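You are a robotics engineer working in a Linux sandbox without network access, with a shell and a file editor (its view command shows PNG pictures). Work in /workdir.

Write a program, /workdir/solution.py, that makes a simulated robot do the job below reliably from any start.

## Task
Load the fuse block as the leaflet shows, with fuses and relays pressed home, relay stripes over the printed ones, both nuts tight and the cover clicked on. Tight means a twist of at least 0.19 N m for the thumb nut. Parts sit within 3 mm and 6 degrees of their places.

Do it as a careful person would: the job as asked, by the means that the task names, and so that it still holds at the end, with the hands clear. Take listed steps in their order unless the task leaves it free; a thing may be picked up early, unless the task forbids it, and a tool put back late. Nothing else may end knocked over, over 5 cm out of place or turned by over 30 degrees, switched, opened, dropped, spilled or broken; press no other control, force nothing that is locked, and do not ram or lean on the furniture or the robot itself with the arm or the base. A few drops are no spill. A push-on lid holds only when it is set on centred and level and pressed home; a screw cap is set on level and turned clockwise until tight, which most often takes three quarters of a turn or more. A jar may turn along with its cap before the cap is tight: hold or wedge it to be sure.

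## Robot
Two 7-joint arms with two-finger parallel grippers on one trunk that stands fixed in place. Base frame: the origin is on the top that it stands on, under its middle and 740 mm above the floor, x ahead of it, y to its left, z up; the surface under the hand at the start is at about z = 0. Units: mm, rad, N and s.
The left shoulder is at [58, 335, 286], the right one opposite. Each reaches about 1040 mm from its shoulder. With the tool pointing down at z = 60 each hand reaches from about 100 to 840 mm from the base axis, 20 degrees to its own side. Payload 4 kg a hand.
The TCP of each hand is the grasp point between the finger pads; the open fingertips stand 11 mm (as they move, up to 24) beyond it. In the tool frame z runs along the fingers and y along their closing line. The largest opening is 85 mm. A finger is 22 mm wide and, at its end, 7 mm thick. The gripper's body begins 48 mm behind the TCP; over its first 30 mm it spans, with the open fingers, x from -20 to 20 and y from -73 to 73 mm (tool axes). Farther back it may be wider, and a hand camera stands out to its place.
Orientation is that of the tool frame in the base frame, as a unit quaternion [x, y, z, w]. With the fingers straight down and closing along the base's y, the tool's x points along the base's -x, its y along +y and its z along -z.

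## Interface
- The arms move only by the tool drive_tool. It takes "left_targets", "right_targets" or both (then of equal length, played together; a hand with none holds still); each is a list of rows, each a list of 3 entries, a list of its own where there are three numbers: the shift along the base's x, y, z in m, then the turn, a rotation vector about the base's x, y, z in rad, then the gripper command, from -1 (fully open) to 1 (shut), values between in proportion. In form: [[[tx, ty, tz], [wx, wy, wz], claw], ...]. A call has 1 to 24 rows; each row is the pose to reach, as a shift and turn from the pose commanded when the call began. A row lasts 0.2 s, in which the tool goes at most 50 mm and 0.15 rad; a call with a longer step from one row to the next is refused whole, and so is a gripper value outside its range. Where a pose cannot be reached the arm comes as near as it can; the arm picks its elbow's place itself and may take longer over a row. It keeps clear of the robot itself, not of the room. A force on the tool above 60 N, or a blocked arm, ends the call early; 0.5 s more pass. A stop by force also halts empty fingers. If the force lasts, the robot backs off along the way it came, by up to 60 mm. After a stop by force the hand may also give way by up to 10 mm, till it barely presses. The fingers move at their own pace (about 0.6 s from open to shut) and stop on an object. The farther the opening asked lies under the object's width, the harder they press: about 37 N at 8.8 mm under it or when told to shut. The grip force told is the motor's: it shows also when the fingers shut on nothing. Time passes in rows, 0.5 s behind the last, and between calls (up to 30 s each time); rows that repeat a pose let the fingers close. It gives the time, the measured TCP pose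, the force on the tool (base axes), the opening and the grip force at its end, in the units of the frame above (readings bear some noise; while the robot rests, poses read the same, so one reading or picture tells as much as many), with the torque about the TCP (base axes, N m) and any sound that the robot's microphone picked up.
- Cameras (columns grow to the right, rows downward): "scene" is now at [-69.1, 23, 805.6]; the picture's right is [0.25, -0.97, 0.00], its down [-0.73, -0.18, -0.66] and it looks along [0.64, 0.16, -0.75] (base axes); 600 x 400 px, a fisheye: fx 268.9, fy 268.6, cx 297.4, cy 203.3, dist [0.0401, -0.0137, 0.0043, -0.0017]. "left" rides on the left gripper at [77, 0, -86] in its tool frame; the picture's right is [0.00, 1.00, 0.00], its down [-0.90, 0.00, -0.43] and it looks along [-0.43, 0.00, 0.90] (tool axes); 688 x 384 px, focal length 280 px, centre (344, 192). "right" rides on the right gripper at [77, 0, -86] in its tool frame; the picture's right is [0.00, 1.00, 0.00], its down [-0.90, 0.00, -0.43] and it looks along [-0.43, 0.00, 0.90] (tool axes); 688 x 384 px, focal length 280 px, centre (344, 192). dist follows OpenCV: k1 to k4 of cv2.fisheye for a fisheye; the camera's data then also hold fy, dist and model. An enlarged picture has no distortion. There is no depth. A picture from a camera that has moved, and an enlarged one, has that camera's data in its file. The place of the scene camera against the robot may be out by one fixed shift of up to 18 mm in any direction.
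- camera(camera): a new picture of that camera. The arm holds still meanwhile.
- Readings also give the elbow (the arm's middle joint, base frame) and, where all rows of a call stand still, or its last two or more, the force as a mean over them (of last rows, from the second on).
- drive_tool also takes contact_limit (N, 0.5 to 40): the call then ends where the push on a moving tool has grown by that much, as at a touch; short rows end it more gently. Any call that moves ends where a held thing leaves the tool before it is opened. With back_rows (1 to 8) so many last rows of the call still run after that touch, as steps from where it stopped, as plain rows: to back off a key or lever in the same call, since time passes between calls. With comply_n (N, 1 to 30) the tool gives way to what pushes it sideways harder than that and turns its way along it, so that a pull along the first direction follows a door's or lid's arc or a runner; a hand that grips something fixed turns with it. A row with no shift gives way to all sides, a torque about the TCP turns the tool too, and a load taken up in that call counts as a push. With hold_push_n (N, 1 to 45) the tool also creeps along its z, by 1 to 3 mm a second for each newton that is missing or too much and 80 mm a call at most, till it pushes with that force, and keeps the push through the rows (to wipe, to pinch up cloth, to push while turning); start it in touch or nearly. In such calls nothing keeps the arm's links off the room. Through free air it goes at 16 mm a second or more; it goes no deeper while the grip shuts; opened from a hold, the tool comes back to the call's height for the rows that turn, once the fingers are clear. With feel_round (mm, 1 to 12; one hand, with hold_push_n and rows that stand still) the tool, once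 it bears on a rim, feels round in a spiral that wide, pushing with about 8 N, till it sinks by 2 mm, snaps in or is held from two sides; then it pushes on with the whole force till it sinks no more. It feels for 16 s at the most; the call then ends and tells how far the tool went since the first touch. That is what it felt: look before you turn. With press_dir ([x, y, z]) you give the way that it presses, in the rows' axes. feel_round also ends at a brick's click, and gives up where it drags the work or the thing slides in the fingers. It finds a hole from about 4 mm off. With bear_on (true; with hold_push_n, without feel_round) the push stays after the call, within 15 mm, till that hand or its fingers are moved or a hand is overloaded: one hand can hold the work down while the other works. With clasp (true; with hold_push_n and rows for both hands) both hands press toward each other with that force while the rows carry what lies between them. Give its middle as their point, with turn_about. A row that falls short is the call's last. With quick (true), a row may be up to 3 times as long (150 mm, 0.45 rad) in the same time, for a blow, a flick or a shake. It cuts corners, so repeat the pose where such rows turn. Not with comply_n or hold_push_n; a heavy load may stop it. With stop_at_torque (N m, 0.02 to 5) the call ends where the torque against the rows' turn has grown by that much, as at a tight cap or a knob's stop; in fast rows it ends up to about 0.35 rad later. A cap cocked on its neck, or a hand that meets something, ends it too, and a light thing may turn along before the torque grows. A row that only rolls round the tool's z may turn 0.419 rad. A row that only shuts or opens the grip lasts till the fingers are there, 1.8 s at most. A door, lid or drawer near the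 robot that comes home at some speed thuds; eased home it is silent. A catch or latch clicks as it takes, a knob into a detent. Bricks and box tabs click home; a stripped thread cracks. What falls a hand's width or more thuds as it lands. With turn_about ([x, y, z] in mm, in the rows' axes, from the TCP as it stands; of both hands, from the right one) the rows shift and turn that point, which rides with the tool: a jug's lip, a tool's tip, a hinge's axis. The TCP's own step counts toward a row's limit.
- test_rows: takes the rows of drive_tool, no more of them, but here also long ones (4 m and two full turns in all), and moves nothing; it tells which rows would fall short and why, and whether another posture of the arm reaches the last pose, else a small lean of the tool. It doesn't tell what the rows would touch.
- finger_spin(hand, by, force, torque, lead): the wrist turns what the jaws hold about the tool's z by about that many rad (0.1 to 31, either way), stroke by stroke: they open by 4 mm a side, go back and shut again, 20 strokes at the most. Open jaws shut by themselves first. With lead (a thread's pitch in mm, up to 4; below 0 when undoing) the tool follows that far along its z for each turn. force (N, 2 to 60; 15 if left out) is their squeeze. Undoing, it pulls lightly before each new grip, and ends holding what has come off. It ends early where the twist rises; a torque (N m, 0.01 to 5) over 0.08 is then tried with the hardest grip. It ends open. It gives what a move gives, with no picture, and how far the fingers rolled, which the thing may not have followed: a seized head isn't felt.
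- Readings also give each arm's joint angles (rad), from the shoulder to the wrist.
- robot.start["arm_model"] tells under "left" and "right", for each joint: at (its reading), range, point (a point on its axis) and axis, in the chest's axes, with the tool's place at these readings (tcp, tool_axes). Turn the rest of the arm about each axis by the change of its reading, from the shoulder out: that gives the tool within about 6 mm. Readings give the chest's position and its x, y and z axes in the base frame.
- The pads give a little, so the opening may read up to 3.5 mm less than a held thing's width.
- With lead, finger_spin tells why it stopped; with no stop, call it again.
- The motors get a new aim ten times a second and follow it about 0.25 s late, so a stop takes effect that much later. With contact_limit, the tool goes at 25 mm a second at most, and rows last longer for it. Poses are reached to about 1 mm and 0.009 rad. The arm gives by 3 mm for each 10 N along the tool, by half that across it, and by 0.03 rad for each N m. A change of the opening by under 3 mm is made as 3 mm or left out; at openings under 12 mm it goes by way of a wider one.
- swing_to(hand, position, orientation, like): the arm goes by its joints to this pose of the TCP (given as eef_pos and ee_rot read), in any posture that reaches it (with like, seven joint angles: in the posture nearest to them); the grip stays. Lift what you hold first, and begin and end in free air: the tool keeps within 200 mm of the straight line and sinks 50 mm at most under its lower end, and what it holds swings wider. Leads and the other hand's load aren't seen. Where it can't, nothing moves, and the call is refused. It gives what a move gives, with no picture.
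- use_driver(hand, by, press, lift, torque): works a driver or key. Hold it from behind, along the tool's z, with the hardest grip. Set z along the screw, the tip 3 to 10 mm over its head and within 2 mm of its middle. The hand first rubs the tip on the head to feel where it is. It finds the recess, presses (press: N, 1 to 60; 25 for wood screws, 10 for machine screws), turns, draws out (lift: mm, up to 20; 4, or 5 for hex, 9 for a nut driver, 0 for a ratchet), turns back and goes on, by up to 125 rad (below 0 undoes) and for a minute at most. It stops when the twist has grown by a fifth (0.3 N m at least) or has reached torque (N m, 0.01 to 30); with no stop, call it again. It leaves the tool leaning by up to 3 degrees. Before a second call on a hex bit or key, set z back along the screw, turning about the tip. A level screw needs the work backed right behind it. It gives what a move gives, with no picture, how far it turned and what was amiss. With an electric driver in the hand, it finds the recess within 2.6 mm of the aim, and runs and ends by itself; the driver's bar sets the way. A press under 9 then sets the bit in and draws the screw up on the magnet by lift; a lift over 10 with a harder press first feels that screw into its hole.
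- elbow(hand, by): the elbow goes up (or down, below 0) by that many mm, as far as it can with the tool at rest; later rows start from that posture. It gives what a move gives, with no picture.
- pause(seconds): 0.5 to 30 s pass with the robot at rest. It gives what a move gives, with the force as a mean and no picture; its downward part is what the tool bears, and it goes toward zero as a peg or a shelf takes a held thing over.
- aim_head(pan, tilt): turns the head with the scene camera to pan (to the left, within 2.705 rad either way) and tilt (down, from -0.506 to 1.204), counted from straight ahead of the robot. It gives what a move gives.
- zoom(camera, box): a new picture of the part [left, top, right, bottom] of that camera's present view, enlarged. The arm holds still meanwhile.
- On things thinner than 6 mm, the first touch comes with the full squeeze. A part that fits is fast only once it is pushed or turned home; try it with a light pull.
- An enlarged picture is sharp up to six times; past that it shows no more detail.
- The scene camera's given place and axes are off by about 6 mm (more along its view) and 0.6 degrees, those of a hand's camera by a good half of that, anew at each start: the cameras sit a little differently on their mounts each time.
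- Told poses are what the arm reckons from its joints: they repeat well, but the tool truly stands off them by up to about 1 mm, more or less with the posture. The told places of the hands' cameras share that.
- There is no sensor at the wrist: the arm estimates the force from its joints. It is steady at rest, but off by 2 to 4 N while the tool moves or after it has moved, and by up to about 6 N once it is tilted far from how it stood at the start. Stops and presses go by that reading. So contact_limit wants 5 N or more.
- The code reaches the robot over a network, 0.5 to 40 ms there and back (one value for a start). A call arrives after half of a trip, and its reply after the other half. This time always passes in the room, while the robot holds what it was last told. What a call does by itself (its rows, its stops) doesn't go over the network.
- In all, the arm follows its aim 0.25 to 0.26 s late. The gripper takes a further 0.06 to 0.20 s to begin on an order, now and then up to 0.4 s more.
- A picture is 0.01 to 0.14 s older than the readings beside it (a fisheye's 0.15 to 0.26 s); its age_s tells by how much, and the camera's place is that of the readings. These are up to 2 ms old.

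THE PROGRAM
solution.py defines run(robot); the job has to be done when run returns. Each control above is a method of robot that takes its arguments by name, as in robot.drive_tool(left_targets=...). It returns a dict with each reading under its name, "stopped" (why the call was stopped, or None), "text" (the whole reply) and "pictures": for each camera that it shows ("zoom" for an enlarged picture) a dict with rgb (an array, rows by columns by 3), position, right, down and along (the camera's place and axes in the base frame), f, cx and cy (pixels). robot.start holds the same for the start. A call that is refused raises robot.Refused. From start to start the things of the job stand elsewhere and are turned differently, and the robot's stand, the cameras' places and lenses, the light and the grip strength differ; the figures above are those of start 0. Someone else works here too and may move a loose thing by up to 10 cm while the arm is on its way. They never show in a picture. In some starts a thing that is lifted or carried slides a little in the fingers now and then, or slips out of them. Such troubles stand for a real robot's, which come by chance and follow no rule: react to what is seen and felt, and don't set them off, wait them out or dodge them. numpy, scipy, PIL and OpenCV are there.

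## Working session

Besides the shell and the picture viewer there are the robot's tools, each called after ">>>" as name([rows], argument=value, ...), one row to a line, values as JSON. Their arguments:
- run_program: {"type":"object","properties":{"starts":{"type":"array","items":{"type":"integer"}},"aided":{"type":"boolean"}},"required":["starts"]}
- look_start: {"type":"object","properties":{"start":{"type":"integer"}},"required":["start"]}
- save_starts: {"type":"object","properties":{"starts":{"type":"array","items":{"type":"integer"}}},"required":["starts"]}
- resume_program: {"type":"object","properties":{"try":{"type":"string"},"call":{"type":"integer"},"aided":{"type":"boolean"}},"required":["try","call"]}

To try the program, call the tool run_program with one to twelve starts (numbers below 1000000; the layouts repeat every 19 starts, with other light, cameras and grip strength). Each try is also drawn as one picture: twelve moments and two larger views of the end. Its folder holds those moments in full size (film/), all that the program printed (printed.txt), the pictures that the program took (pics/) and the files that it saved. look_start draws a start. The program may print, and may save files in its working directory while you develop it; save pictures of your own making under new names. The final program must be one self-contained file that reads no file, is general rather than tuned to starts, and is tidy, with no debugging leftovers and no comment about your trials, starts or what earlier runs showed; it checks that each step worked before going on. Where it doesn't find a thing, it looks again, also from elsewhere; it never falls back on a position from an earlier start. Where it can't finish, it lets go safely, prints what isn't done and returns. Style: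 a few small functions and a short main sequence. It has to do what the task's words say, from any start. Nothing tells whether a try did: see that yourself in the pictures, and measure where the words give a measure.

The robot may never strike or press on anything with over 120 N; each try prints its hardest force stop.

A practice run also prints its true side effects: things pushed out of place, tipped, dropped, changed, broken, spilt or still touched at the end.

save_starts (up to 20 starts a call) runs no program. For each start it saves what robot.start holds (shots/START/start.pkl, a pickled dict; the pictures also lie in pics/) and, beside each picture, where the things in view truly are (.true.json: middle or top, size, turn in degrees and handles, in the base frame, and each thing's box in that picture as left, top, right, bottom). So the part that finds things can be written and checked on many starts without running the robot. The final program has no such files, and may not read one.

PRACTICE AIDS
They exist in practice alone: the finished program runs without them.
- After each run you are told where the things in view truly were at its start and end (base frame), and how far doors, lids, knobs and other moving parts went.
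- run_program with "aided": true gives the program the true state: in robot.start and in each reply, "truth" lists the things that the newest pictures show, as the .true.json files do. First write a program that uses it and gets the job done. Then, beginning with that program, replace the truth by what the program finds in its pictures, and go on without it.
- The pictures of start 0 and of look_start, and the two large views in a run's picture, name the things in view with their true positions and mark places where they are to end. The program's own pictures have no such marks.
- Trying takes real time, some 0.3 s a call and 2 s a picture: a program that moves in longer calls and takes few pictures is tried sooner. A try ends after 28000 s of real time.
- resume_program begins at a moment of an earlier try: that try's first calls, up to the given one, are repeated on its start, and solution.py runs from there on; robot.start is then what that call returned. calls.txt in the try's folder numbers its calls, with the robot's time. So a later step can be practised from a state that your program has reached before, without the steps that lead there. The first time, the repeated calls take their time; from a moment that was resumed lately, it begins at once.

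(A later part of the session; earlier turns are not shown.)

```bash
cd /workdir; cat src/40_* src/42_* src/60_*
```

```text
# ---------------------------------------------------------------- fitting outlines

def outline(solid, pose, view):
    """The corners of a solid that make its silhouette, in order."""
    corners = place(pose, solid.corners)
    return corners[cv2.convexHull(view.project(corners).astype(np.float32), returnPoints=False)[:, 0]]


def edge_points(solids, pose, view, screens, step):
    """Visible points on the silhouettes: where they are, their outward normals, their solids."""
    points, ahead, owners = [], [], []
    for index, solid in enumerate(solids):
        if not solid.shows(pose, view.eye):
            continue
        ring = outline(solid, pose, view)
        sides = np.roll(ring, -1, 0) - ring
        counts = np.where(length(sides) > 0.6, np.ceil(length(sides) / step), 0).astype(int)
        which = np.repeat(np.arange(len(ring)), counts)
        share = (np.arange(len(which)) - (np.cumsum(counts) - counts)[which] + 1) / (counts[which] + 1)
        points.append(ring[which] + share[:, None] * sides[which])
        ahead.append(points[-1] + 0.1 * unit(sides[which]))
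        owners.append(np.full(len(which), index))
    points, ahead, owners = (np.concatenate(each) for each in (points, ahead, owners))
    seen = view.inside(view.project(points), 6)
    blockers = [(s, pose, -0.2) for s in solids if not s.flat and s.colour != "clear"]
    for solid, where, margin in blockers + [(s, where, 0.8) for s, where in screens]:
        back = inverse(where)
        seen &= ~solid.hides(place(back, view.eye), place(back, points), margin)
    along = unit(view.project(ahead) - view.project(points))
    return points[seen], (along[:, ::-1] * (1, -1))[seen], owners[seen]


def edge_offsets(view, pixels, normals, colours, reach):
    """How far out along each normal the best edge lies, and whether there is one."""
    steps = np.arange(-round(reach) - 2, round(reach) + 2.1, 0.5)
    profiles = sample(view.rgb, pixels[:, None] + normals[:, None] * steps[:, None])
    contrast = length(profiles[:, 2:] - profiles[:, :-2]) / (length(profiles[:, 1:-1]) + 60)
    score = contrast[:, 3:-3] * np.exp(-0.5 * (steps[4:-4] / reach) ** 2)
    for colour in set(colours) - {None}:
        rows = colours == colour
        match = likeness(colour, profiles[rows])
        score[rows] *= np.clip(0.2 + 2 * (match[:, :-8] - match[:, 8:]), 0.02, 1)
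    rows, best = np.arange(len(pixels)), score.argmax(1) + 3
    before, peak, after = (contrast[rows, best + k] for k in (-2, 0, 2))
    fine = np.clip(0.5 * (before - after) / np.minimum(before - 2 * peak + after, -1e-6), -1, 1)
    return steps[best + 1] + fine, score.max(1) > 0.008


def fit(solids, guess, views, spread, axes=None, screens=(), step=2.0):
    """Moves the solids till their outlines lie on the pictures' edges.

    spread is how far off the guess may be: three lengths along and three angles (degrees) round
    the axes. Screens are solids, with poses, that hide it. Gives the pose and the share of the
    outline that was found.
    """
    axes = shift(*guess[:3, 3]) if axes is None else axes
    spread, change, pose = np.array(spread) * (1, 1, 1, DEG, DEG, DEG), np.zeros(6), guess
    colours = np.array([solid.colour for solid in solids], object)
    for share in (2, 1.5, 1, 0.6, 0.3, 0, 0):
        rows, misses, count = [np.zeros((0, 6))], [np.zeros(0)], 1
        for view in views:
            points, normals, owners = edge_points(solids, pose, view, screens, step)
            if not len(points):
                continue
            q = view.local(points)
            reach = 2.5 + share * spread[:3].max() * view.f / q[:, 2].mean()
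            offsets, found = edge_offsets(view, view.project(points), normals, colours[owners], reach)
            slope = np.column_stack([normals, -(normals * q[:, :2]).sum(1) / q[:, 2]]) * view.f / q[:, 2:]
            slope = slope @ view.pose[:3, :3].T @ axes[:3, :3]
            lever = place(inverse(axes), points)
            rows.append(np.hstack([slope, np.cross(lever, slope)])[found] / (0.2 * reach))
            misses.append(offsets[found] / (0.2 * reach))
            count += len(points)
        rows, misses = np.concatenate(rows), np.concatenate(misses)
        change += robust_step(rows, misses, change, spread)
        pose = axes @ shift(*change[:3]) @ turn(change[3:]) @ inverse(axes) @ guess
    return pose, (np.abs(misses) < 2.5).sum() / count


def robust_step(rows, misses, change, spread):
    """Least squares that gives little weight to stray edges and keeps near the guess."""
    step = np.zeros(6)
    for tolerance in (4, 2, 1, 1, 1):
        weights = 0.2 / (1 + ((misses - rows @ step) / tolerance) ** 2) ** 2
        step = np.linalg.solve(rows.T * weights @ rows + np.diag(spread ** -2.0),
                               rows.T * weights @ misses - change / spread ** 2)
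    return step


def calibrate(sightings):
    """The camera's error on its mount, from views of the block and its pose as fitted in each."""
    corners = place(shift(z=20), BLOCK[0].corners * (0.7, 0.7, 0))
    seen = [(view.told, view.local(place(pose, corners))) for view, pose in sightings]
    first = sightings[0][1]

    def unpack(values):
        return shift(*values[:3]) @ turn(values[3:6] / 200), shift(*values[6:8]) @ turn(Z * values[8])

    def misses(values):
        error, block = unpack(values)
        apart = [place(told @ error, points) - place(block, corners) for told, points in seen]
        return np.append(apart, values[:6] / 10)

    start = np.append(np.zeros(6), [*first[:2, 3], bearing(first[:, 0])])
    return unpack(least_squares(misses, start, loss="soft_l1").x)


# ---------------------------------------------------------------- searching top views

Match = namedtuple("Match", "score share pose")


class TopView:
    """Pictures from one eye, laid out on a map of a level."""

    def __init__(self, views, grid, z):
        self.grid, self.z, self.eye = grid, z, views[0].eye
        self.rgb, self.seen = np.zeros(grid.shape + (3,), np.float32), np.zeros(grid.shape, bool)
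        for view in views:
            pixels = view.project(grid.points(z))
            new = view.inside(pixels) & ~self.seen
            self.rgb[new], self.seen = sample(view.rgb, pixels)[new], self.seen | new
        bare = np.dstack([likeness("bare", self.rgb) + 1e-3] * 3)
        self.rgb *= TABLE * self.blur(bare + 0.004, 70) / self.blur(bare * self.rgb + 0.004 * TABLE, 70)
        self.layers = {}

    def blur(self, image, width):
        return cv2.blur(image.astype(np.float32), (int(width / self.grid.cell) | 1,) * 2)

    def hide(self, cells):
        self.seen, self.layers = self.seen & ~cells, {}

    def layer(self, colour):
        """How much each cell looks like the colour, from -0.5 to 0.5."""
        if colour not in self.layers:
            match = likeness(colour, self.rgb)
            if colour in ("light", "dark"):
                match = np.clip(match - self.blur(match, 9), -0.5, 0.5) + 0.5
            self.layers[colour] = ((match - 0.5) * self.seen).astype(np.float32)
        return self.layers[colour]

    def shadow(self, solid, pose):
        """The polygon of cells that a solid covers."""
        rays = place(pose, solid.corners) - self.eye
        cells = self.grid.pixels(self.eye + rays * (self.z - self.eye[2]) / rays[:, 2:])
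        return cv2.convexHull(cells.astype(np.float32))[:, 0]

    def stencils(self, solids, pose):
        """Masks of the cells that each colour would cover, and the cell of their corner."""
        solids = [s for s in solids if s.colour and s.shows(pose, self.eye)]
        solids.sort(key=lambda s: (s.flat, -length(place(pose, s.corners.mean(0)) - self.eye)))
        shadows = [self.shadow(solid, pose) for solid in solids]
        low, high = np.floor(np.vstack(shadows).min(0)) - 4, np.ceil(np.vstack(shadows).max(0)) + 5
        labels = np.zeros((high - low).astype(int)[::-1], np.uint8)
        colours = ["table"] + sorted({solid.colour for solid in solids})
        for solid, shadow in zip(solids, shadows):
            paint(labels, shadow - low, colours.index(solid.colour))
        masks = {colour: (labels == i).astype(np.float32) for i, colour in enumerate(colours)}
        masks["table"] *= 0.3 * cv2.dilate(1 - masks["table"], np.ones((7, 7)))
        return masks, low

    def search(self, solids, poses, reach):
        """Slides each pose to where the colours match best. Gives the matches, best first."""
        found, cells = [], int(reach / self.grid.cell)
        for pose in poses:
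            masks, low = self.stencils(solids, pose)
            size = np.array(masks["table"].shape[::-1]) + 2 * cells
            scores = sum(cv2.matchTemplate(window(self.layer(colour), low - cells, size), mask, cv2.TM_CCORR)
                         for colour, mask in masks.items())
            _, best, _, where = cv2.minMaxLoc(scores)
            share = 2 * best / sum(mask.sum() for mask in masks.values())
            found.append(Match(best * self.grid.cell ** 2, share,
                               shift(*(np.array(where) - cells) * self.grid.cell) @ pose))
        return sorted(found, key=lambda match: -match.score)


def paint(image, polygon, value):
    cv2.fillConvexPoly(image, np.round(polygon * 16).astype(np.int32), value, shift=4)


def window(image, corner, size):
    move = np.array([[1, 0, -corner[0]], [0, 1, -corner[1]]], float)
    return cv2.warpAffine(image, move, tuple(size.tolist()), flags=cv2.INTER_NEAREST)


def square(point, half, cell=1.0):
    return Grid(point - half, point + half, cell)


def resting(solids, up, point, degrees):
    """The pose with this axis up, lying on the point's level, the body's middle over the point."""
    pose = spin(degrees) @ inverse(frame(np.zeros(3), up, np.roll(up, 1)))
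    lowest = min(place(pose, solid.corners)[:, 2].min() for solid in solids)
    return shift(*point - place(pose, solids[0].corners.mean(0)) * (1, 1, 0) - lowest * Z) @ pose


# ---------------------------------------------------------------- the bench

BENCH_MAP = Grid((-60, -620), (720, 620), 1.5)
LEAFLET_SLOPE = heading(0) * np.cos(55 * DEG) + Z * np.sin(55 * DEG)
Sighting = namedtuple("Sighting", "pose top")


class Bench:
    """The robot, and what it knows of the bench."""

    def __init__(self, robot):
        readings = dict(robot.start)
        self.robot, self.arms = robot, [Arm(robot, name, readings) for name in ("left", "right")]
        self.arms[0].other, self.arms[1].other = self.arms[::-1]
        self.gains, self.offset = white_balance(robot.start["pictures"]["scene"]["rgb"]), np.zeros(3)
        self.block, self.seated, self.blocked = None, [], []
        self.leaflets = self.top = self.space = None
        robot.aim_head(pan=0, tilt=1.1)
        picture = robot.camera(camera="scene")["pictures"]["scene"]
        self.boxes = [fisheye_box(picture, list(product((-20, 300, 660), sides, [0])))
                      for sides in ((-30, 600), (-600, 30))]

    def loaded(self):
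        """The solids of the seated parts, each with its pose."""
        return [each for step in self.seated for each in step.kind.screens(self.block @ step.seat)]

    def park(self):
        for arm in self.arms:
            with suppress(Trouble):
                arm.park()
        for arm in self.arms:
            arm.park()

    def survey(self):
        """Maps the table with the head camera. Gives the block as that camera sees it."""
        self.park()
        pictures = [self.robot.zoom(camera="scene", box=each)["pictures"]["zoom"] for each in self.boxes]
        views = [View({**each, "position": each["position"] + self.offset}, self.gains) for each in pictures]
        seen = self.find_block(views)
        self.block = levelled(seen)
        self.leaflets = np.zeros(BENCH_MAP.shape, bool)
        self.top = self.top_view(views, BENCH_MAP)
        self.find_leaflets()
        bare = (self.top.blur(self.top.layer("bare"), 7) > 0.1).astype(np.uint8)
        self.space = cv2.distanceTransform(bare, cv2.DIST_L2, 3) * BENCH_MAP.cell
        note_survey(self, views)  #dev
        return seen

    def find_block(self, views):
        if self.block is not None:
            pose, quality = search_block(views, self.block, 110, range(-12, 13, 4), self.loaded())
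            if quality > 0.45:
                return pose
        pose, quality = search_block(views, shift(320), 420, range(0, 360, 5), [])
        if quality < 0.35:
            raise Trouble("the block is not in sight")
        return pose

    def find_leaflets(self):
        """Large white areas are leaflets that lean back from their near edge."""
        white, width = (self.top.layer("white") > 0.2).astype(np.uint8), np.ones((41, 41))
        white = cv2.morphologyEx(cv2.morphologyEx(white, cv2.MORPH_CLOSE, width), cv2.MORPH_OPEN, width)
        self.leaflets = np.maximum.accumulate(white, 1) > 0
        self.top.hide(self.leaflets)
        feet = [BENCH_MAP.point((white[row].argmax(), row)) for row in range(0, len(white), 8)
                if white[row].any()]
        sheets = [foot + up * LEAFLET_SLOPE for foot in feet for up in range(0, 310, 12)]
        for arm in self.arms:
            arm.room = np.vstack([MAST, balls(np.reshape(sheets, (-1, 3)), 3)])

    def top_view(self, views, grid, screens=()):
        """A top view in which the leaflets, the block and the robot are blanked out."""
        top = TopView(views, grid, 6)
        blank = BENCH_MAP.read(self.leaflets, grid.points(0)).astype(np.uint8)
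        for solid, pose in [(each, self.block) for each in BLOCK[:2]] + self.loaded() + list(screens):
            paint(blank, top.shadow(solid, pose), 1)
        limbs = [part for arm in self.arms for part in arm.kinematics.body(arm.joints, arm.shape)[:2]]
        for *centre, radius in np.vstack([MAST_FOOT, *limbs]):
            if centre[2] < top.eye[2] - 3 * radius:
                paint(blank, top.shadow(BALL, shift(*centre) @ np.diag([radius] * 3 + [1])), 1)
        top.hide(blank > 0)
        return top

    def calibrate(self):
        """Finds each camera's error on its mount, from the block."""
        seen = self.survey()
        blocks = []
        for arm in self.arms:
            middle, sightings = place(self.block, (0, 0, 20)), []
            for angle, slant in ((-115, 25), (0, 25), (115, 25), (60, 5), (-60, 5), (180, 15)):
                side = bearing(middle - arm.kinematics.foot) + angle * DEG
                spot = arm.viewpoint(middle, 250, (slant, 40), side)
                if spot is not None and len(sightings) < 4:
                    arm.travel(spot)
                    view = arm.look(middle, 190)
                    pose, quality = search_block([view], self.block, 45, (-3, 0, 3), arm.fingers())
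                    note("calibration view", arm.name, quality)  #dev
                    sightings += [(view, pose)] * int(quality > 0.6)
            if len(sightings) < 3:
                raise Trouble("the hand cameras could not be calibrated")
            arm.correction, block = calibrate(sightings)
            blocks.append(block[:3, 3])
            arm.park()
        self.offset += np.mean(blocks, 0) - seen[:3, 3]
        self.block[:3, 3] = np.mean(blocks, 0)
        note("calibrated", blocks, self.offset)  #dev


def fisheye_box(picture, points):
    """The part of the head camera's picture that holds these points."""
    q = View(picture).local(points)
    pixels = unit(q[:, :2]) * np.arctan2(length(q[:, :2]), q[:, 2])[:, None] * picture["f"]
    return (np.append(pixels.min(0), pixels.max(0)) + (picture["cx"], picture["cy"]) * 2).tolist()


def levelled(pose):
    return shift(*pose[:2, 3]) @ turn(Z * bearing(pose[:, 0]))


def search_block(views, guess, reach, angles, screens):
    """The block's pose and the quality of its fit."""
    top = TopView(views, square(guess[:3, 3], reach + 140, 2.0), 20)
    best = top.search(BLOCK, [guess @ spin(angle) for angle in angles], reach)[0].pose
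    return fit_block(views, best, screens, np.zeros(3), 8)


def fit_block(views, guess, screens, about, depth=3):
    axes = shift(*place(guess, about))
    pose, _ = fit(BLOCK, guess, views, (3, 3, depth, 0.5, 0.5, 1.5), axes, screens, step=4)
    return fit(BLOCK, pose, views, (1, 1, depth / 3, 0.3, 0.3, 0.4), axes, screens, step=4)


# ---------------------------------------------------------------- finding loose parts

def lying(kind, point, fineness):
    """The poses in which a part may lie at the point, turned by so many mm at its rim."""
    angles = np.arange(0, 360, 2 * fineness / kind.size / DEG)
    return [resting(kind.solids, up, point, angle) for up in kind.rests for angle in angles]


def spots(kind, top):
    """Where the top view may show a part of this kind, likeliest first."""
    colour = top.layer(kind.solids[0].colour) + 0.5 * top.seen
    response = top.blur(colour, kind.size / 5 + 6) * (0.3 + top.blur(top.layer("table") > 0, 60))
    matches = []
    while len(matches) < 10 and response.max() > 0.25:
        cell = cv2.minMaxLoc(response)[3]
        cv2.circle(response, cell, int(0.8 * kind.size / top.grid.cell), 0, -1)
        matches.append(top.search(kind.solids, lying(kind, top.grid.point(cell), 9), 0.35 * kind.size)[0])
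    matches.sort(key=lambda match: -match.score)
    note("spots", *["%d/%.2f@%d,%d" % (m.score, m.share, *m.pose[:2, 3]) for m in matches[:6]])  #dev
    return [place(match.pose, kind.middle) * (1, 1, 0) for match in matches[:4] if match.share > 0.1]


def look_at(bench, point, distance, span):
    """Brings the best placed hand camera over the point. Gives the arm and its view."""
    for arm in sorted(bench.arms, key=lambda arm: abs(length(point - arm.kinematics.foot) - 380)):
        spot = arm.viewpoint(point, distance)
        if spot is not None:
            arm.other.park()
            arm.width = 85
            arm.travel(spot)
            return arm, arm.look(point, span)
    return None, None


def examine(bench, kind, point):
    """Looks closely for a part near the point. Gives the sighting, or None."""
    arm, view = look_at(bench, point, 210 + kind.size / 2, 100 + kind.size)
    if arm is None:
        return None
    top = bench.top_view([view], square(point, 60 + kind.size / 2), arm.fingers())
    fits = []
    for match in top.search(kind.solids, lying(kind, point, 3.5), 15 + kind.size / 4)[:6]:
        pose, quality = fit(kind.solids, match.pose, [view], (1.5, 1.5, 0.3, 0.5, 0.5, 200 / kind.size))
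        fits.append((top.search(kind.solids, [pose], 0)[0], quality))
    match, quality = max(fits, key=lambda each: each[0].score * each[1])
    note_fit("examine", kind, match.pose, view, quality, match.score, match.share)  #dev
    return Sighting(match.pose, top) if quality > 0.5 and match.share > 0.35 else None


def sightings(bench, kind):
    """The loose parts of a kind: first those that the head sees, then those that a sweep finds."""
    def sweep():
        yield bench.top
        points = [np.array([x, y, 0]) for x in (170, 420) for y in (-460, -230, 0, 230, 460)]
        seen = bench.top.blur(bench.top.seen | bench.leaflets, 200)
        for point in sorted(points, key=lambda point: BENCH_MAP.read(seen, point)):
            arm, view = look_at(bench, point, 330, 450)
            if arm is not None:
                yield bench.top_view([view], square(point, 260, 1.5), arm.fingers())

    tried = []
    for top in sweep():
        for point in spots(kind, top):
            if all(length(point - earlier) > 15 for earlier in tried):
                tried.append(point)
                sighting = examine(bench, kind, point)
                if sighting:
                    yield sighting
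```

```bash
cd /workdir; cat src/50_* src/70_*
```

```text
# ---------------------------------------------------------------- arms

CAMERA = frame((77, 0, -86), (-0.43, 0, 0.903), Y)    # in the tool frame
PICTURE, FOCAL = np.array([688.0, 384.0]), 280.0
WRIST = 310.0                                         # from the wrist joint to the TCP
CRUISE = 105.0                                        # a height above all that stands on the table


def fingertip(opening):
    """How far the fingertips stand beyond the TCP."""
    return np.sqrt(57.15 ** 2 - (opening / 2 - 4.9) ** 2) - 32.6


def finger_solids(opening):
    """The two fingers, in the tool frame."""
    half, tip = opening / 2, fingertip(opening)
    levels = [(11, 7, 0), (11, 15, 12), (13, 22, 40), (19, 40, 70)]
    return [Solid(None, [(i * x, side * (half + y), tip - back) for x, outer, back in part
                         for i in (-1, 1) for y in (1.5, outer)])
            for side in (-1, 1) for part in (levels[:3], levels[2:])]


def hand_balls(opening):
    """Balls (x, y, z, radius) that fill the hand, in the tool frame."""
    half, tip = opening / 2, fingertip(opening)
    links = [(0, side * y, z, r) for side in (1, -1) for y, z, r in (
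        (half + 3, tip - 8, 5), (half + 8, tip - 42, 14), (half * 0.7 + 26, tip - 56, 14),
        (half * 0.3 + 46, -62, 15))]
    body = [(0, 0, z, r) for z, r in ((-72, 30), (-105, 42), (-150, 44), (-200, 46), (-255, 48))]
    fittings = [(83, 0, -98, 23), (-43, 0, -108, 26), (60, 25, -162, 27), (60, -25, -162, 27)]
    return np.array(links + body + fittings, float)


def balls(points, radius):
    return np.column_stack([points, np.full(len(points), float(radius))])


def moved(pose, spheres):
    return np.column_stack([place(pose, spheres[:, :3]), spheres[:, 3]])


def separation(some, others):
    return (cdist(some[:, :3], others[:, :3]) - some[:, 3:] - others[:, 3]).min()


def lowest(spheres):
    return (spheres[:, 2] - spheres[:, 3]).min()


MAST_FOOT = np.array([(0, 0, 20, 52), (0, 0, 65, 42), (50, 0, 103, 31), (10, 0, 100, 34), (-40, 0, 100, 34)])
MAST = np.vstack([MAST_FOOT, balls(np.linspace((0, 0, 120), (-90, 0, 720), 20), 25), (-80, 0, 790, 100)])


class Kinematics:
    """Forward and inverse kinematics of one arm, from the robot's own arm model."""

    def __init__(self, start, name):
        model = start["arm_model"][name]
        chest = frame(start["chest position"], start["chest axes"][2], np.array(start["chest axes"][0]))
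        self.zero, self.range = np.array(model["at"]), np.array(model["range"])
        self.points = place(chest, model["point"])
        self.axes = unit(np.array(model["axis"]) @ chest[:3, :3].T)
        self.tool = chest @ frame(model["tcp"], model["tool_axes"][2], np.array(model["tool_axes"][0]))
        self.foot = self.points[0] * (1, 1, 0)
        self.shoulder = self.foot + Z * self.points[1, 2]

    def forward(self, joints):
        """The tool's pose, and each joint's point and axis."""
        chain, points, axes = np.eye(4), [], []
        for point, axis, angle in zip(self.points, self.axes, joints - self.zero):
            points.append(chain[:3, :3] @ point + chain[:3, 3])
            axes.append(chain[:3, :3] @ axis)
            link = turn(axis * angle)
            link[:3, 3] = point - link[:3, :3] @ point
            chain = chain @ link
        return chain @ self.tool, np.array(points), np.array(axes)

    def solve(self, pose):
        """Joint angles for a tool pose with the elbow up, or None."""
        out = pose[:3, 3] - WRIST * pose[:3, 2] - self.shoulder
        if not 250 < length(out) < 722:
            return None
        joints, free = np.array([self.axes[0, 2] * bearing(out), 0.5, 0, 1.7, 0, 1, 0]), [0, 1, 3, 4, 5, 6]
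        for _ in range(30):
            tool, points, axes = self.forward(joints)
            error = np.append((pose[:3, 3] - tool[:3, 3]) / 300, rotation_between(tool, pose))
            if np.abs(error).max() < 5e-4:
                return self.within_range(joints)
            jacobian = np.vstack([np.cross(axes, tool[:3, 3] - points).T / 300, axes.T])[:, free]
            step = jacobian.T @ np.linalg.solve(jacobian @ jacobian.T + 1e-3 * np.eye(6), error)
            joints[free] += step * min(1, 0.6 / np.abs(step).max())
        return None

    def within_range(self, joints):
        if joints[5] < 0:
            joints = joints * (1, 1, 1, 1, 1, -1, 1) + (0, 0, 0, 0, np.pi, 0, np.pi)
        joints = (joints + np.pi) % (2 * np.pi) - np.pi
        fits = (joints > self.range[:, 0] + 0.04).all() and (joints < self.range[:, 1] - 0.04).all()
        return joints if fits and joints[3] > 0 and joints[5] > 0.15 else None

    def body(self, joints, hand):
        """Balls that fill the column, the limbs and the hand."""
        tool, points, _ = self.forward(joints)
        column = balls(np.linspace(self.foot, self.shoulder, 9), 48)
        limbs = balls(np.vstack(np.linspace(points[[1, 3]], points[[3, 5]], 8)), 55)
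        return column, limbs, moved(tool, hand)


class Hand:
    """Drives one hand along lines and takes its pictures."""

    def __init__(self, robot, name, readings):
        self.robot, self.name, self.readings = robot, name, readings
        self.aim, self.width, self.correction = self.pose, 85.0, np.eye(4)
        self.gains = white_balance(robot.start["pictures"][name]["rgb"])

    def reading(self, key):
        return np.array(self.readings[f"{self.name}_{key}"], float)

    @property
    def pose(self):
        return shift(*self.reading("eef_pos")) @ turn(Rotation.from_quat(self.reading("ee_rot")).as_rotvec())

    @property
    def opening(self):
        return float(self.reading("opening"))

    def fingers(self):
        return [(solid, self.pose) for solid in finger_solids(self.opening)]

    def call(self, control, **arguments):
        try:
            reply = getattr(self.robot, control)(**arguments)
        except self.robot.Refused as refusal:
            raise Trouble(str(refusal)) from refusal
        self.readings.update(reply)
        note_call(self, control, reply)  #dev
        return reply

    def play(self, poses, **options):
        """Runs through the poses, a row each. Gives the reply of the last call."""
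        claw = float(np.clip(1 - self.width / 42.5, -1, 1))
        for first in range(0, len(poses), 24):
            part = poses[first:first + 24]
            rows = [[((pose - self.aim)[:3, 3] / 1000).round(5).tolist(),
                     rotation_between(self.aim, pose).tolist(), claw] for pose in part]
            reply = self.call("drive_tool", **{self.name + "_targets": rows}, **options)
            distance, angle = gap(part[-1], self.pose)
            if reply["stopped"] or distance > 20 or angle > 0.08:
                self.aim = self.pose
                if reply["stopped"] and not options:
                    raise Trouble(reply["stopped"])
                break
            unloaded = length(self.reading("ft_force")) < 6 and gap(self.aim, part[-1])[0] > 12
            self.aim = blend(part[-1], self.pose, 0.3 if unloaded else 0)
        return reply

    def line(self, target, step=30.0, swing=0.12, rest=0, **options):
        """A straight move, in rows of at most step mm and swing rad."""
        distance, angle = gap(self.aim, target)
        count = int(max(distance / step, angle / swing)) + 1
        poses = [blend(self.aim, target, (i + 1) / count) for i in range(count)]
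        return self.play(poses + [target] * rest, **options)

    def swing(self, pose, joints):
        reply = self.call("swing_to", hand=self.name, position=pose[:3, 3].tolist(), like=joints.tolist(),
                          orientation=Rotation.from_matrix(pose[:3, :3]).as_quat().tolist())
        self.aim = self.pose if reply["stopped"] or gap(pose, self.pose)[0] > 3 else pose
        if reply["stopped"]:
            raise Trouble(reply["stopped"])

    def sink(self, goal, heights, limit):
        """Comes down on the goal step by step, steering by the readings, till it clicks or bears the limit."""
        slack = self.reading("ft_force")[2]
        for height in heights:
            target = shift(z=height) @ goal
            for _ in range(4):
                reply = self.play([target], contact_limit=40)
                miss = (self.pose - goal)[:3, 3] * (1, 1, 0)
                note("   sink", float(height), (self.pose - goal)[:3, 3], self.reading("ft_force"), np.degrees(rotation_between(goal, self.pose)))  #dev
                if "snap" in reply["text"] or "click" in reply["text"]:
                    return True
                if reply["stopped"] or self.reading("ft_force")[2] - slack > limit:
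                    return False
                self.aim = nudged(self.aim, 0.5 * miss.clip(-0.8, 0.8), 0.4 * rotation_between(goal, self.pose))
                if length(miss) < 0.45:
                    break
        return False

    def grip(self, width):
        """Sets the fingers and gives the opening that they come to."""
        self.width = min(width, 85.0)
        self.play([self.aim] * 3)
        return self.opening

    def look(self, point, span):
        """An enlarged picture about the point, some span mm high."""
        q = place(inverse(self.pose @ CAMERA), point)
        half = PICTURE / 2 / np.clip(PICTURE[1] * q[2] / FOCAL / span, 1.0, 6.0)
        middle = np.clip(PICTURE / 2 + FOCAL * q[:2] / q[2], half, PICTURE - half)
        reply = self.call("zoom", camera=self.name, box=np.append(middle - half, middle + half).tolist())
        return View(reply["pictures"]["zoom"], self.gains, self.correction)


class Arm(Hand):
    """A hand that also finds clear ways over the bench."""

    def __init__(self, robot, name, readings):
        super().__init__(robot, name, readings)
        self.kinematics, self.side = Kinematics(robot.start, name), 1 if name == "left" else -1
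        self.other, self.room, self.load = None, MAST, np.zeros((0, 4))
        self.parking = frame((300, self.side * 560, 320), -Z, heading(-0.5 * self.side))
        self.parked = self.kinematics.solve(self.parking)

    @property
    def joints(self):
        return self.reading("joint angles")

    @property
    def shape(self):
        return np.vstack([hand_balls(self.opening), self.load])

    def clearance(self, joints, shape, rival):
        """The least gap to the room, to its own column and to the other arm in the rival posture."""
        column, limbs, hand = self.kinematics.body(joints, shape)
        others = np.vstack([self.room, *self.other.kinematics.body(rival, hand_balls(self.other.opening))])
        return min(separation(np.vstack([limbs, hand]), others), separation(hand, column))

    def posture(self, pose, shape, rival=None):
        """Joint angles for the pose, or None if it is out of reach or in the way of something."""
        joints = self.kinematics.solve(pose)
        rival = self.other.parked if rival is None else rival
        return joints if joints is not None and self.clearance(joints, shape, rival) > 4 else None

    def reaches(self, pose, shape):
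        """Whether it can come down to the pose from above."""
        return all(self.posture(each, shape) is not None for each in (pose, raised(pose, shape)))

    def route(self, goal):
        """Joint angles that lead from here to the goal's, high over the table and clear of all."""
        shape, ends = self.shape, (self.joints, goal)
        least = min(20, *(self.clearance(joints, shape, self.other.joints) - 2 for joints in ends))
        higher = [joints + (0, -0.2, 0, 0, 0, 0.2, 0) for joints in ends]
        aloft = [np.array([joints[0], 0.2, 0, 1.6, 0, 1.3, joints[6]]) for joints in ends]
        for between in ([], higher[:1], higher[1:], higher, aloft[:1], aloft[1:], aloft):
            stops = [self.joints, *between, goal]
            if all(self.clearance(joints, shape, self.other.joints) > least
                   and lowest(self.kinematics.body(joints, shape)[2]) > CRUISE - 15
                   for joints in joint_path(stops, 0.05)):
                return joint_path(stops, np.array([1, 1, 1.5, 1, 1.5, 1.5, 7]))
        raise Trouble("no clear way")

    def travel(self, pose):
        """Goes to the pose: straight up, on by the joints, and straight down."""
        goal = self.kinematics.solve(raised(pose, self.shape))
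        if goal is None:
            raise Trouble("out of reach")
        if lowest(moved(self.pose, self.shape)) < CRUISE - 8:
            self.line(raised(self.aim, self.shape), step=20)
        for joints in self.route(goal):
            self.swing(self.kinematics.forward(joints)[0], joints)
        self.line(pose)
        if gap(self.pose, pose)[0] > 6:
            raise Trouble("the arm fell short")

    def park(self):
        if gap(self.pose, self.parking)[0] > 10:
            self.travel(self.parking)

    def viewpoint(self, target, distance, slants=(5, 20, 35), side=None):
        """A pose from which the camera sees the target: near to this posture, or from that side."""
        for slant in slants:
            options = []
            for azimuth in np.arange(0, 360, 30) * DEG:
                back = heading(azimuth) * np.sin(slant * DEG) + Z * np.cos(slant * DEG)
                pose = frame(target + distance * back, -back, np.cross(heading(azimuth), Z)) @ inverse(CAMERA)
                joints = self.posture(pose, self.shape)
                if joints is not None:
                    cost = length(joints - self.joints) if side is None else -np.cos(azimuth - side)
                    options.append((cost, azimuth, pose))
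            if options:
                return min(options)[2]
        return None


def raised(pose, shape, height=CRUISE):
    """The pose, lifted till all of the hand is at that height at least."""
    return shift(z=max(0.0, height - lowest(moved(pose, shape)))) @ pose


def joint_path(stops, step):
    """Postures along the stops, without the first, at most a step apart."""
    return np.vstack([np.linspace(a, b, int(np.abs((b - a) / step).max()) + 2)[1:]
                      for a, b in zip(stops, stops[1:])])


# ---------------------------------------------------------------- choosing grips

Grip = namedtuple("Grip", "tool width")               # the tool's pose in the part's frame
Plan = namedtuple("Plan", "arm pose grip margin landing")
FINGER = 11.0                                         # half the width of a finger


def upward(pose):
    """The part's axis that points up."""
    index = np.abs(pose[2, :3]).argmax()
    return np.eye(3)[index] * np.sign(pose[2, index])


def tumbles(kind, up):
    """How many quarter turns a part needs before a hand, or two, can take it for seating."""
    return max(0, 1 - up[2] - (kind.tips > 10))


def pinch(kind, up, across, flip, lean=0.0, shared=False):
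    """A grip from above. A shared one leaves the part's top end to the other hand."""
    along, sine = np.cross(across, up), np.sin(lean * DEG)
    heights, sides = kind.corners @ up, kind.corners @ across
    level = kind.tips if up[2] > 0 else (kind.solids[0].corners @ up).max() - 14
    level = max(level, heights.min() + 1 + FINGER * abs(sine))
    centre = Z * (kind.tips - FINGER - 3) if shared else kind.middle
    tip = up * level + across * (sides.min() + sides.max()) / 2 + along * (centre @ along - 16 * sine)
    z = -up * np.cos(lean * DEG) - along * sine
    return Grip(frame(tip - z * fingertip(np.ptp(sides)), z, flip * along), np.ptp(sides))


def laden(kind, grip):
    """Balls that fill the open hand and the part in it."""
    return np.vstack([hand_balls(min(grip.width + 12, 85)), balls(place(inverse(grip.tool), kind.corners), 0)])


def seating(bench, arm, step, grip):
    """The turn on its seat at which the arm can seat a part in this grip, or None."""
    options = []
    for angle in set(step.kind.turns) & {0, 180}:
        tool, shape = bench.block @ step.seat @ spin(angle) @ grip.tool, laden(step.kind, grip)
        swings = (-35, 0, 35) if step.kind is NUT else (0,)
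        if all(arm.reaches(tool @ spin(swing), shape) for swing in swings):
            options.append((abs(arm.kinematics.solve(tool)[6]), angle))
    return min(options)[1] if options else None


def free_spots(bench, near, radius):
    """Points with bare table all round them, the nearest first."""
    points = Grid((80, -500), (560, 520), 30).points(0).reshape(-1, 3)
    points = points[BENCH_MAP.read(bench.space, points) > radius]
    return points[np.argsort(length(points - near))]


def takes(bench, arm, step, giver):
    """The arm's grips for seating a part that it gets from the giver's grip, the better view first."""
    grips = [pinch(step.kind, Z, Y, flip) for flip in (1, -1)]
    grips.sort(key=lambda grip: -grip.tool[:3, 0] @ giver[:3, 2])
    return [grip for grip in grips if seating(bench, arm, step, grip) is not None]


def meeting(bench, arm, step, grip, near):
    """A pose of the part, over bare table if it can be, at which the other hand can take it."""
    hands = frame(np.zeros(3), grip.tool[:3, 2] - Z, grip.tool[:3, 2] + Z)
    points = [*free_spots(bench, near, 60)[:60:2], *free_spots(bench, near, -1)[::5]]
    for take in takes(bench, arm.other, step, grip.tool):
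        for point, angle in product(points, (0, 30, -30)):
            pose = frame(point + 130 * Z, -Z, heading((angle - 90 * arm.side) * DEG)) @ inverse(hands)
            joints = arm.posture(pose @ grip.tool, laden(step.kind, grip))
            if joints is not None and all(
                    arm.other.posture(pose @ shift(z=back) @ take.tool, hand_balls(take.width + 14), joints)
                    is not None for back in (0, 50)):
                return pose
    return None


def direct_grips(kind, pose):
    """Grips that lead to the seat without putting the part down, each with the part's pose."""
    up = upward(pose)
    if up[2] > 0:
        return [(pose @ spin(angle), pinch(kind, up, Y, flip))
                for angle in kind.turns if angle < 180 for flip in (1, -1)]
    if tumbles(kind, up) == 0:
        return [(pose, pinch(kind, up, np.cross(Z, up), flip, shared=True)) for flip in (1, -1)]
    return []


def leads_on(bench, arm, step, pose, grip):
    """Whether the arm can take the part so, and it or the other arm can then seat it."""
    if not arm.reaches(pose @ grip.tool, laden(step.kind, grip)):
        return False
    if upward(pose)[2] > 0:
        return seating(bench, arm, step, grip) is not None
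    return meeting(bench, arm, step, grip, pose[:3, 3]) is not None


def landing(bench, arm, step, pose, grip):
    """A pose on bare table where the arm can put the part for a better grip, or None."""
    kind, shape, now = step.kind, laden(step.kind, grip), tumbles(step.kind, upward(pose))
    ups = [up for up in (X, Y, Z, -X, -Y, -Z)
           if up @ grip.tool[:3, 2] < -0.68 and tumbles(kind, up) < max(now, 1)]
    for up, point, angle in product(ups, free_spots(bench, pose[:3, 3], 50)[:120:2], range(0, 360, 45)):
        spot = resting(kind.solids, up, point, angle)
        low = np.array([ball[:3] for ball in moved(spot @ grip.tool, shape) if ball[2] - ball[3] < 50])
        if BENCH_MAP.read(bench.space, low).min() > 20 and arm.reaches(spot @ grip.tool, shape) and (
                tumbles(kind, up) or any(leads_on(bench, taker, step, *each)
                                         for taker in bench.arms for each in direct_grips(kind, spot))):
            return spot
    return None


def crowding(kind, sighting, tool, opening):
    """The area of other things under the open fingers."""
    top = sighting.top
    taken = (top.layer("bare") < 0.01).astype(np.uint8)
    own, fingers = np.zeros_like(taken), np.zeros_like(taken)
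    for solid in kind.solids:
        paint(own, top.shadow(solid, sighting.pose), 1)
    for side in (-1, 1):
        corners = place(tool, [(x, side * (opening / 2 + y), fingertip(opening) - back)
                               for x in (-FINGER, FINGER) for y, back in ((0, 0), (8, 0), (0, 12), (14, 12))])
        corners = corners[corners[:, 2] < corners[:, 2].min() + 11] if corners[:, 2].min() > 12 else corners
        paint(fingers, cv2.convexHull(top.grid.pixels(corners).astype(np.float32))[:, 0], 1)
    return (taken & fingers & (1 - cv2.dilate(own, np.ones((5, 5))))).sum() * top.grid.cell ** 2


def plans(bench, step, sighting, tolerance):
    """Ways to take the part, best first: straight to its seat, or by way of a better place."""
    kind, up = step.kind, upward(sighting.pose)

    def roomy(options):
        for (pose, grip), margin in product(options, (6, 3)):
            tool = pose @ grip.tool
            untried = all(gap(tool, other)[0] > 8 or gap(tool, other)[1] > 0.3 for other in bench.blocked)
            if untried and grip.width < 76 and crowding(kind, sighting, tool, grip.width + 2 * margin) <= tolerance:
                yield pose, grip, margin

    arms = sorted(bench.arms, key=lambda arm: length(sighting.pose[:3, 3] - arm.kinematics.foot))
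    for arm, (pose, grip, margin) in product(arms, roomy(direct_grips(kind, sighting.pose))):
        if leads_on(bench, arm, step, pose, grip):
            yield Plan(arm, pose, grip, margin, None)
    for lean in (0, 15, -15, 30, -30, 45, -45):
        options = [(sighting.pose, pinch(kind, up, across, flip, lean))
                   for across in (Y, X, Z) if across @ up == 0 for flip in (1, -1)]
        for arm, (pose, grip, margin) in product(arms, roomy(options)):
            if arm.reaches(pose @ grip.tool, laden(kind, grip)):
                spot = landing(bench, arm, step, pose, grip)
                if spot is not None:
                    yield Plan(arm, pose, grip, margin, spot)
```

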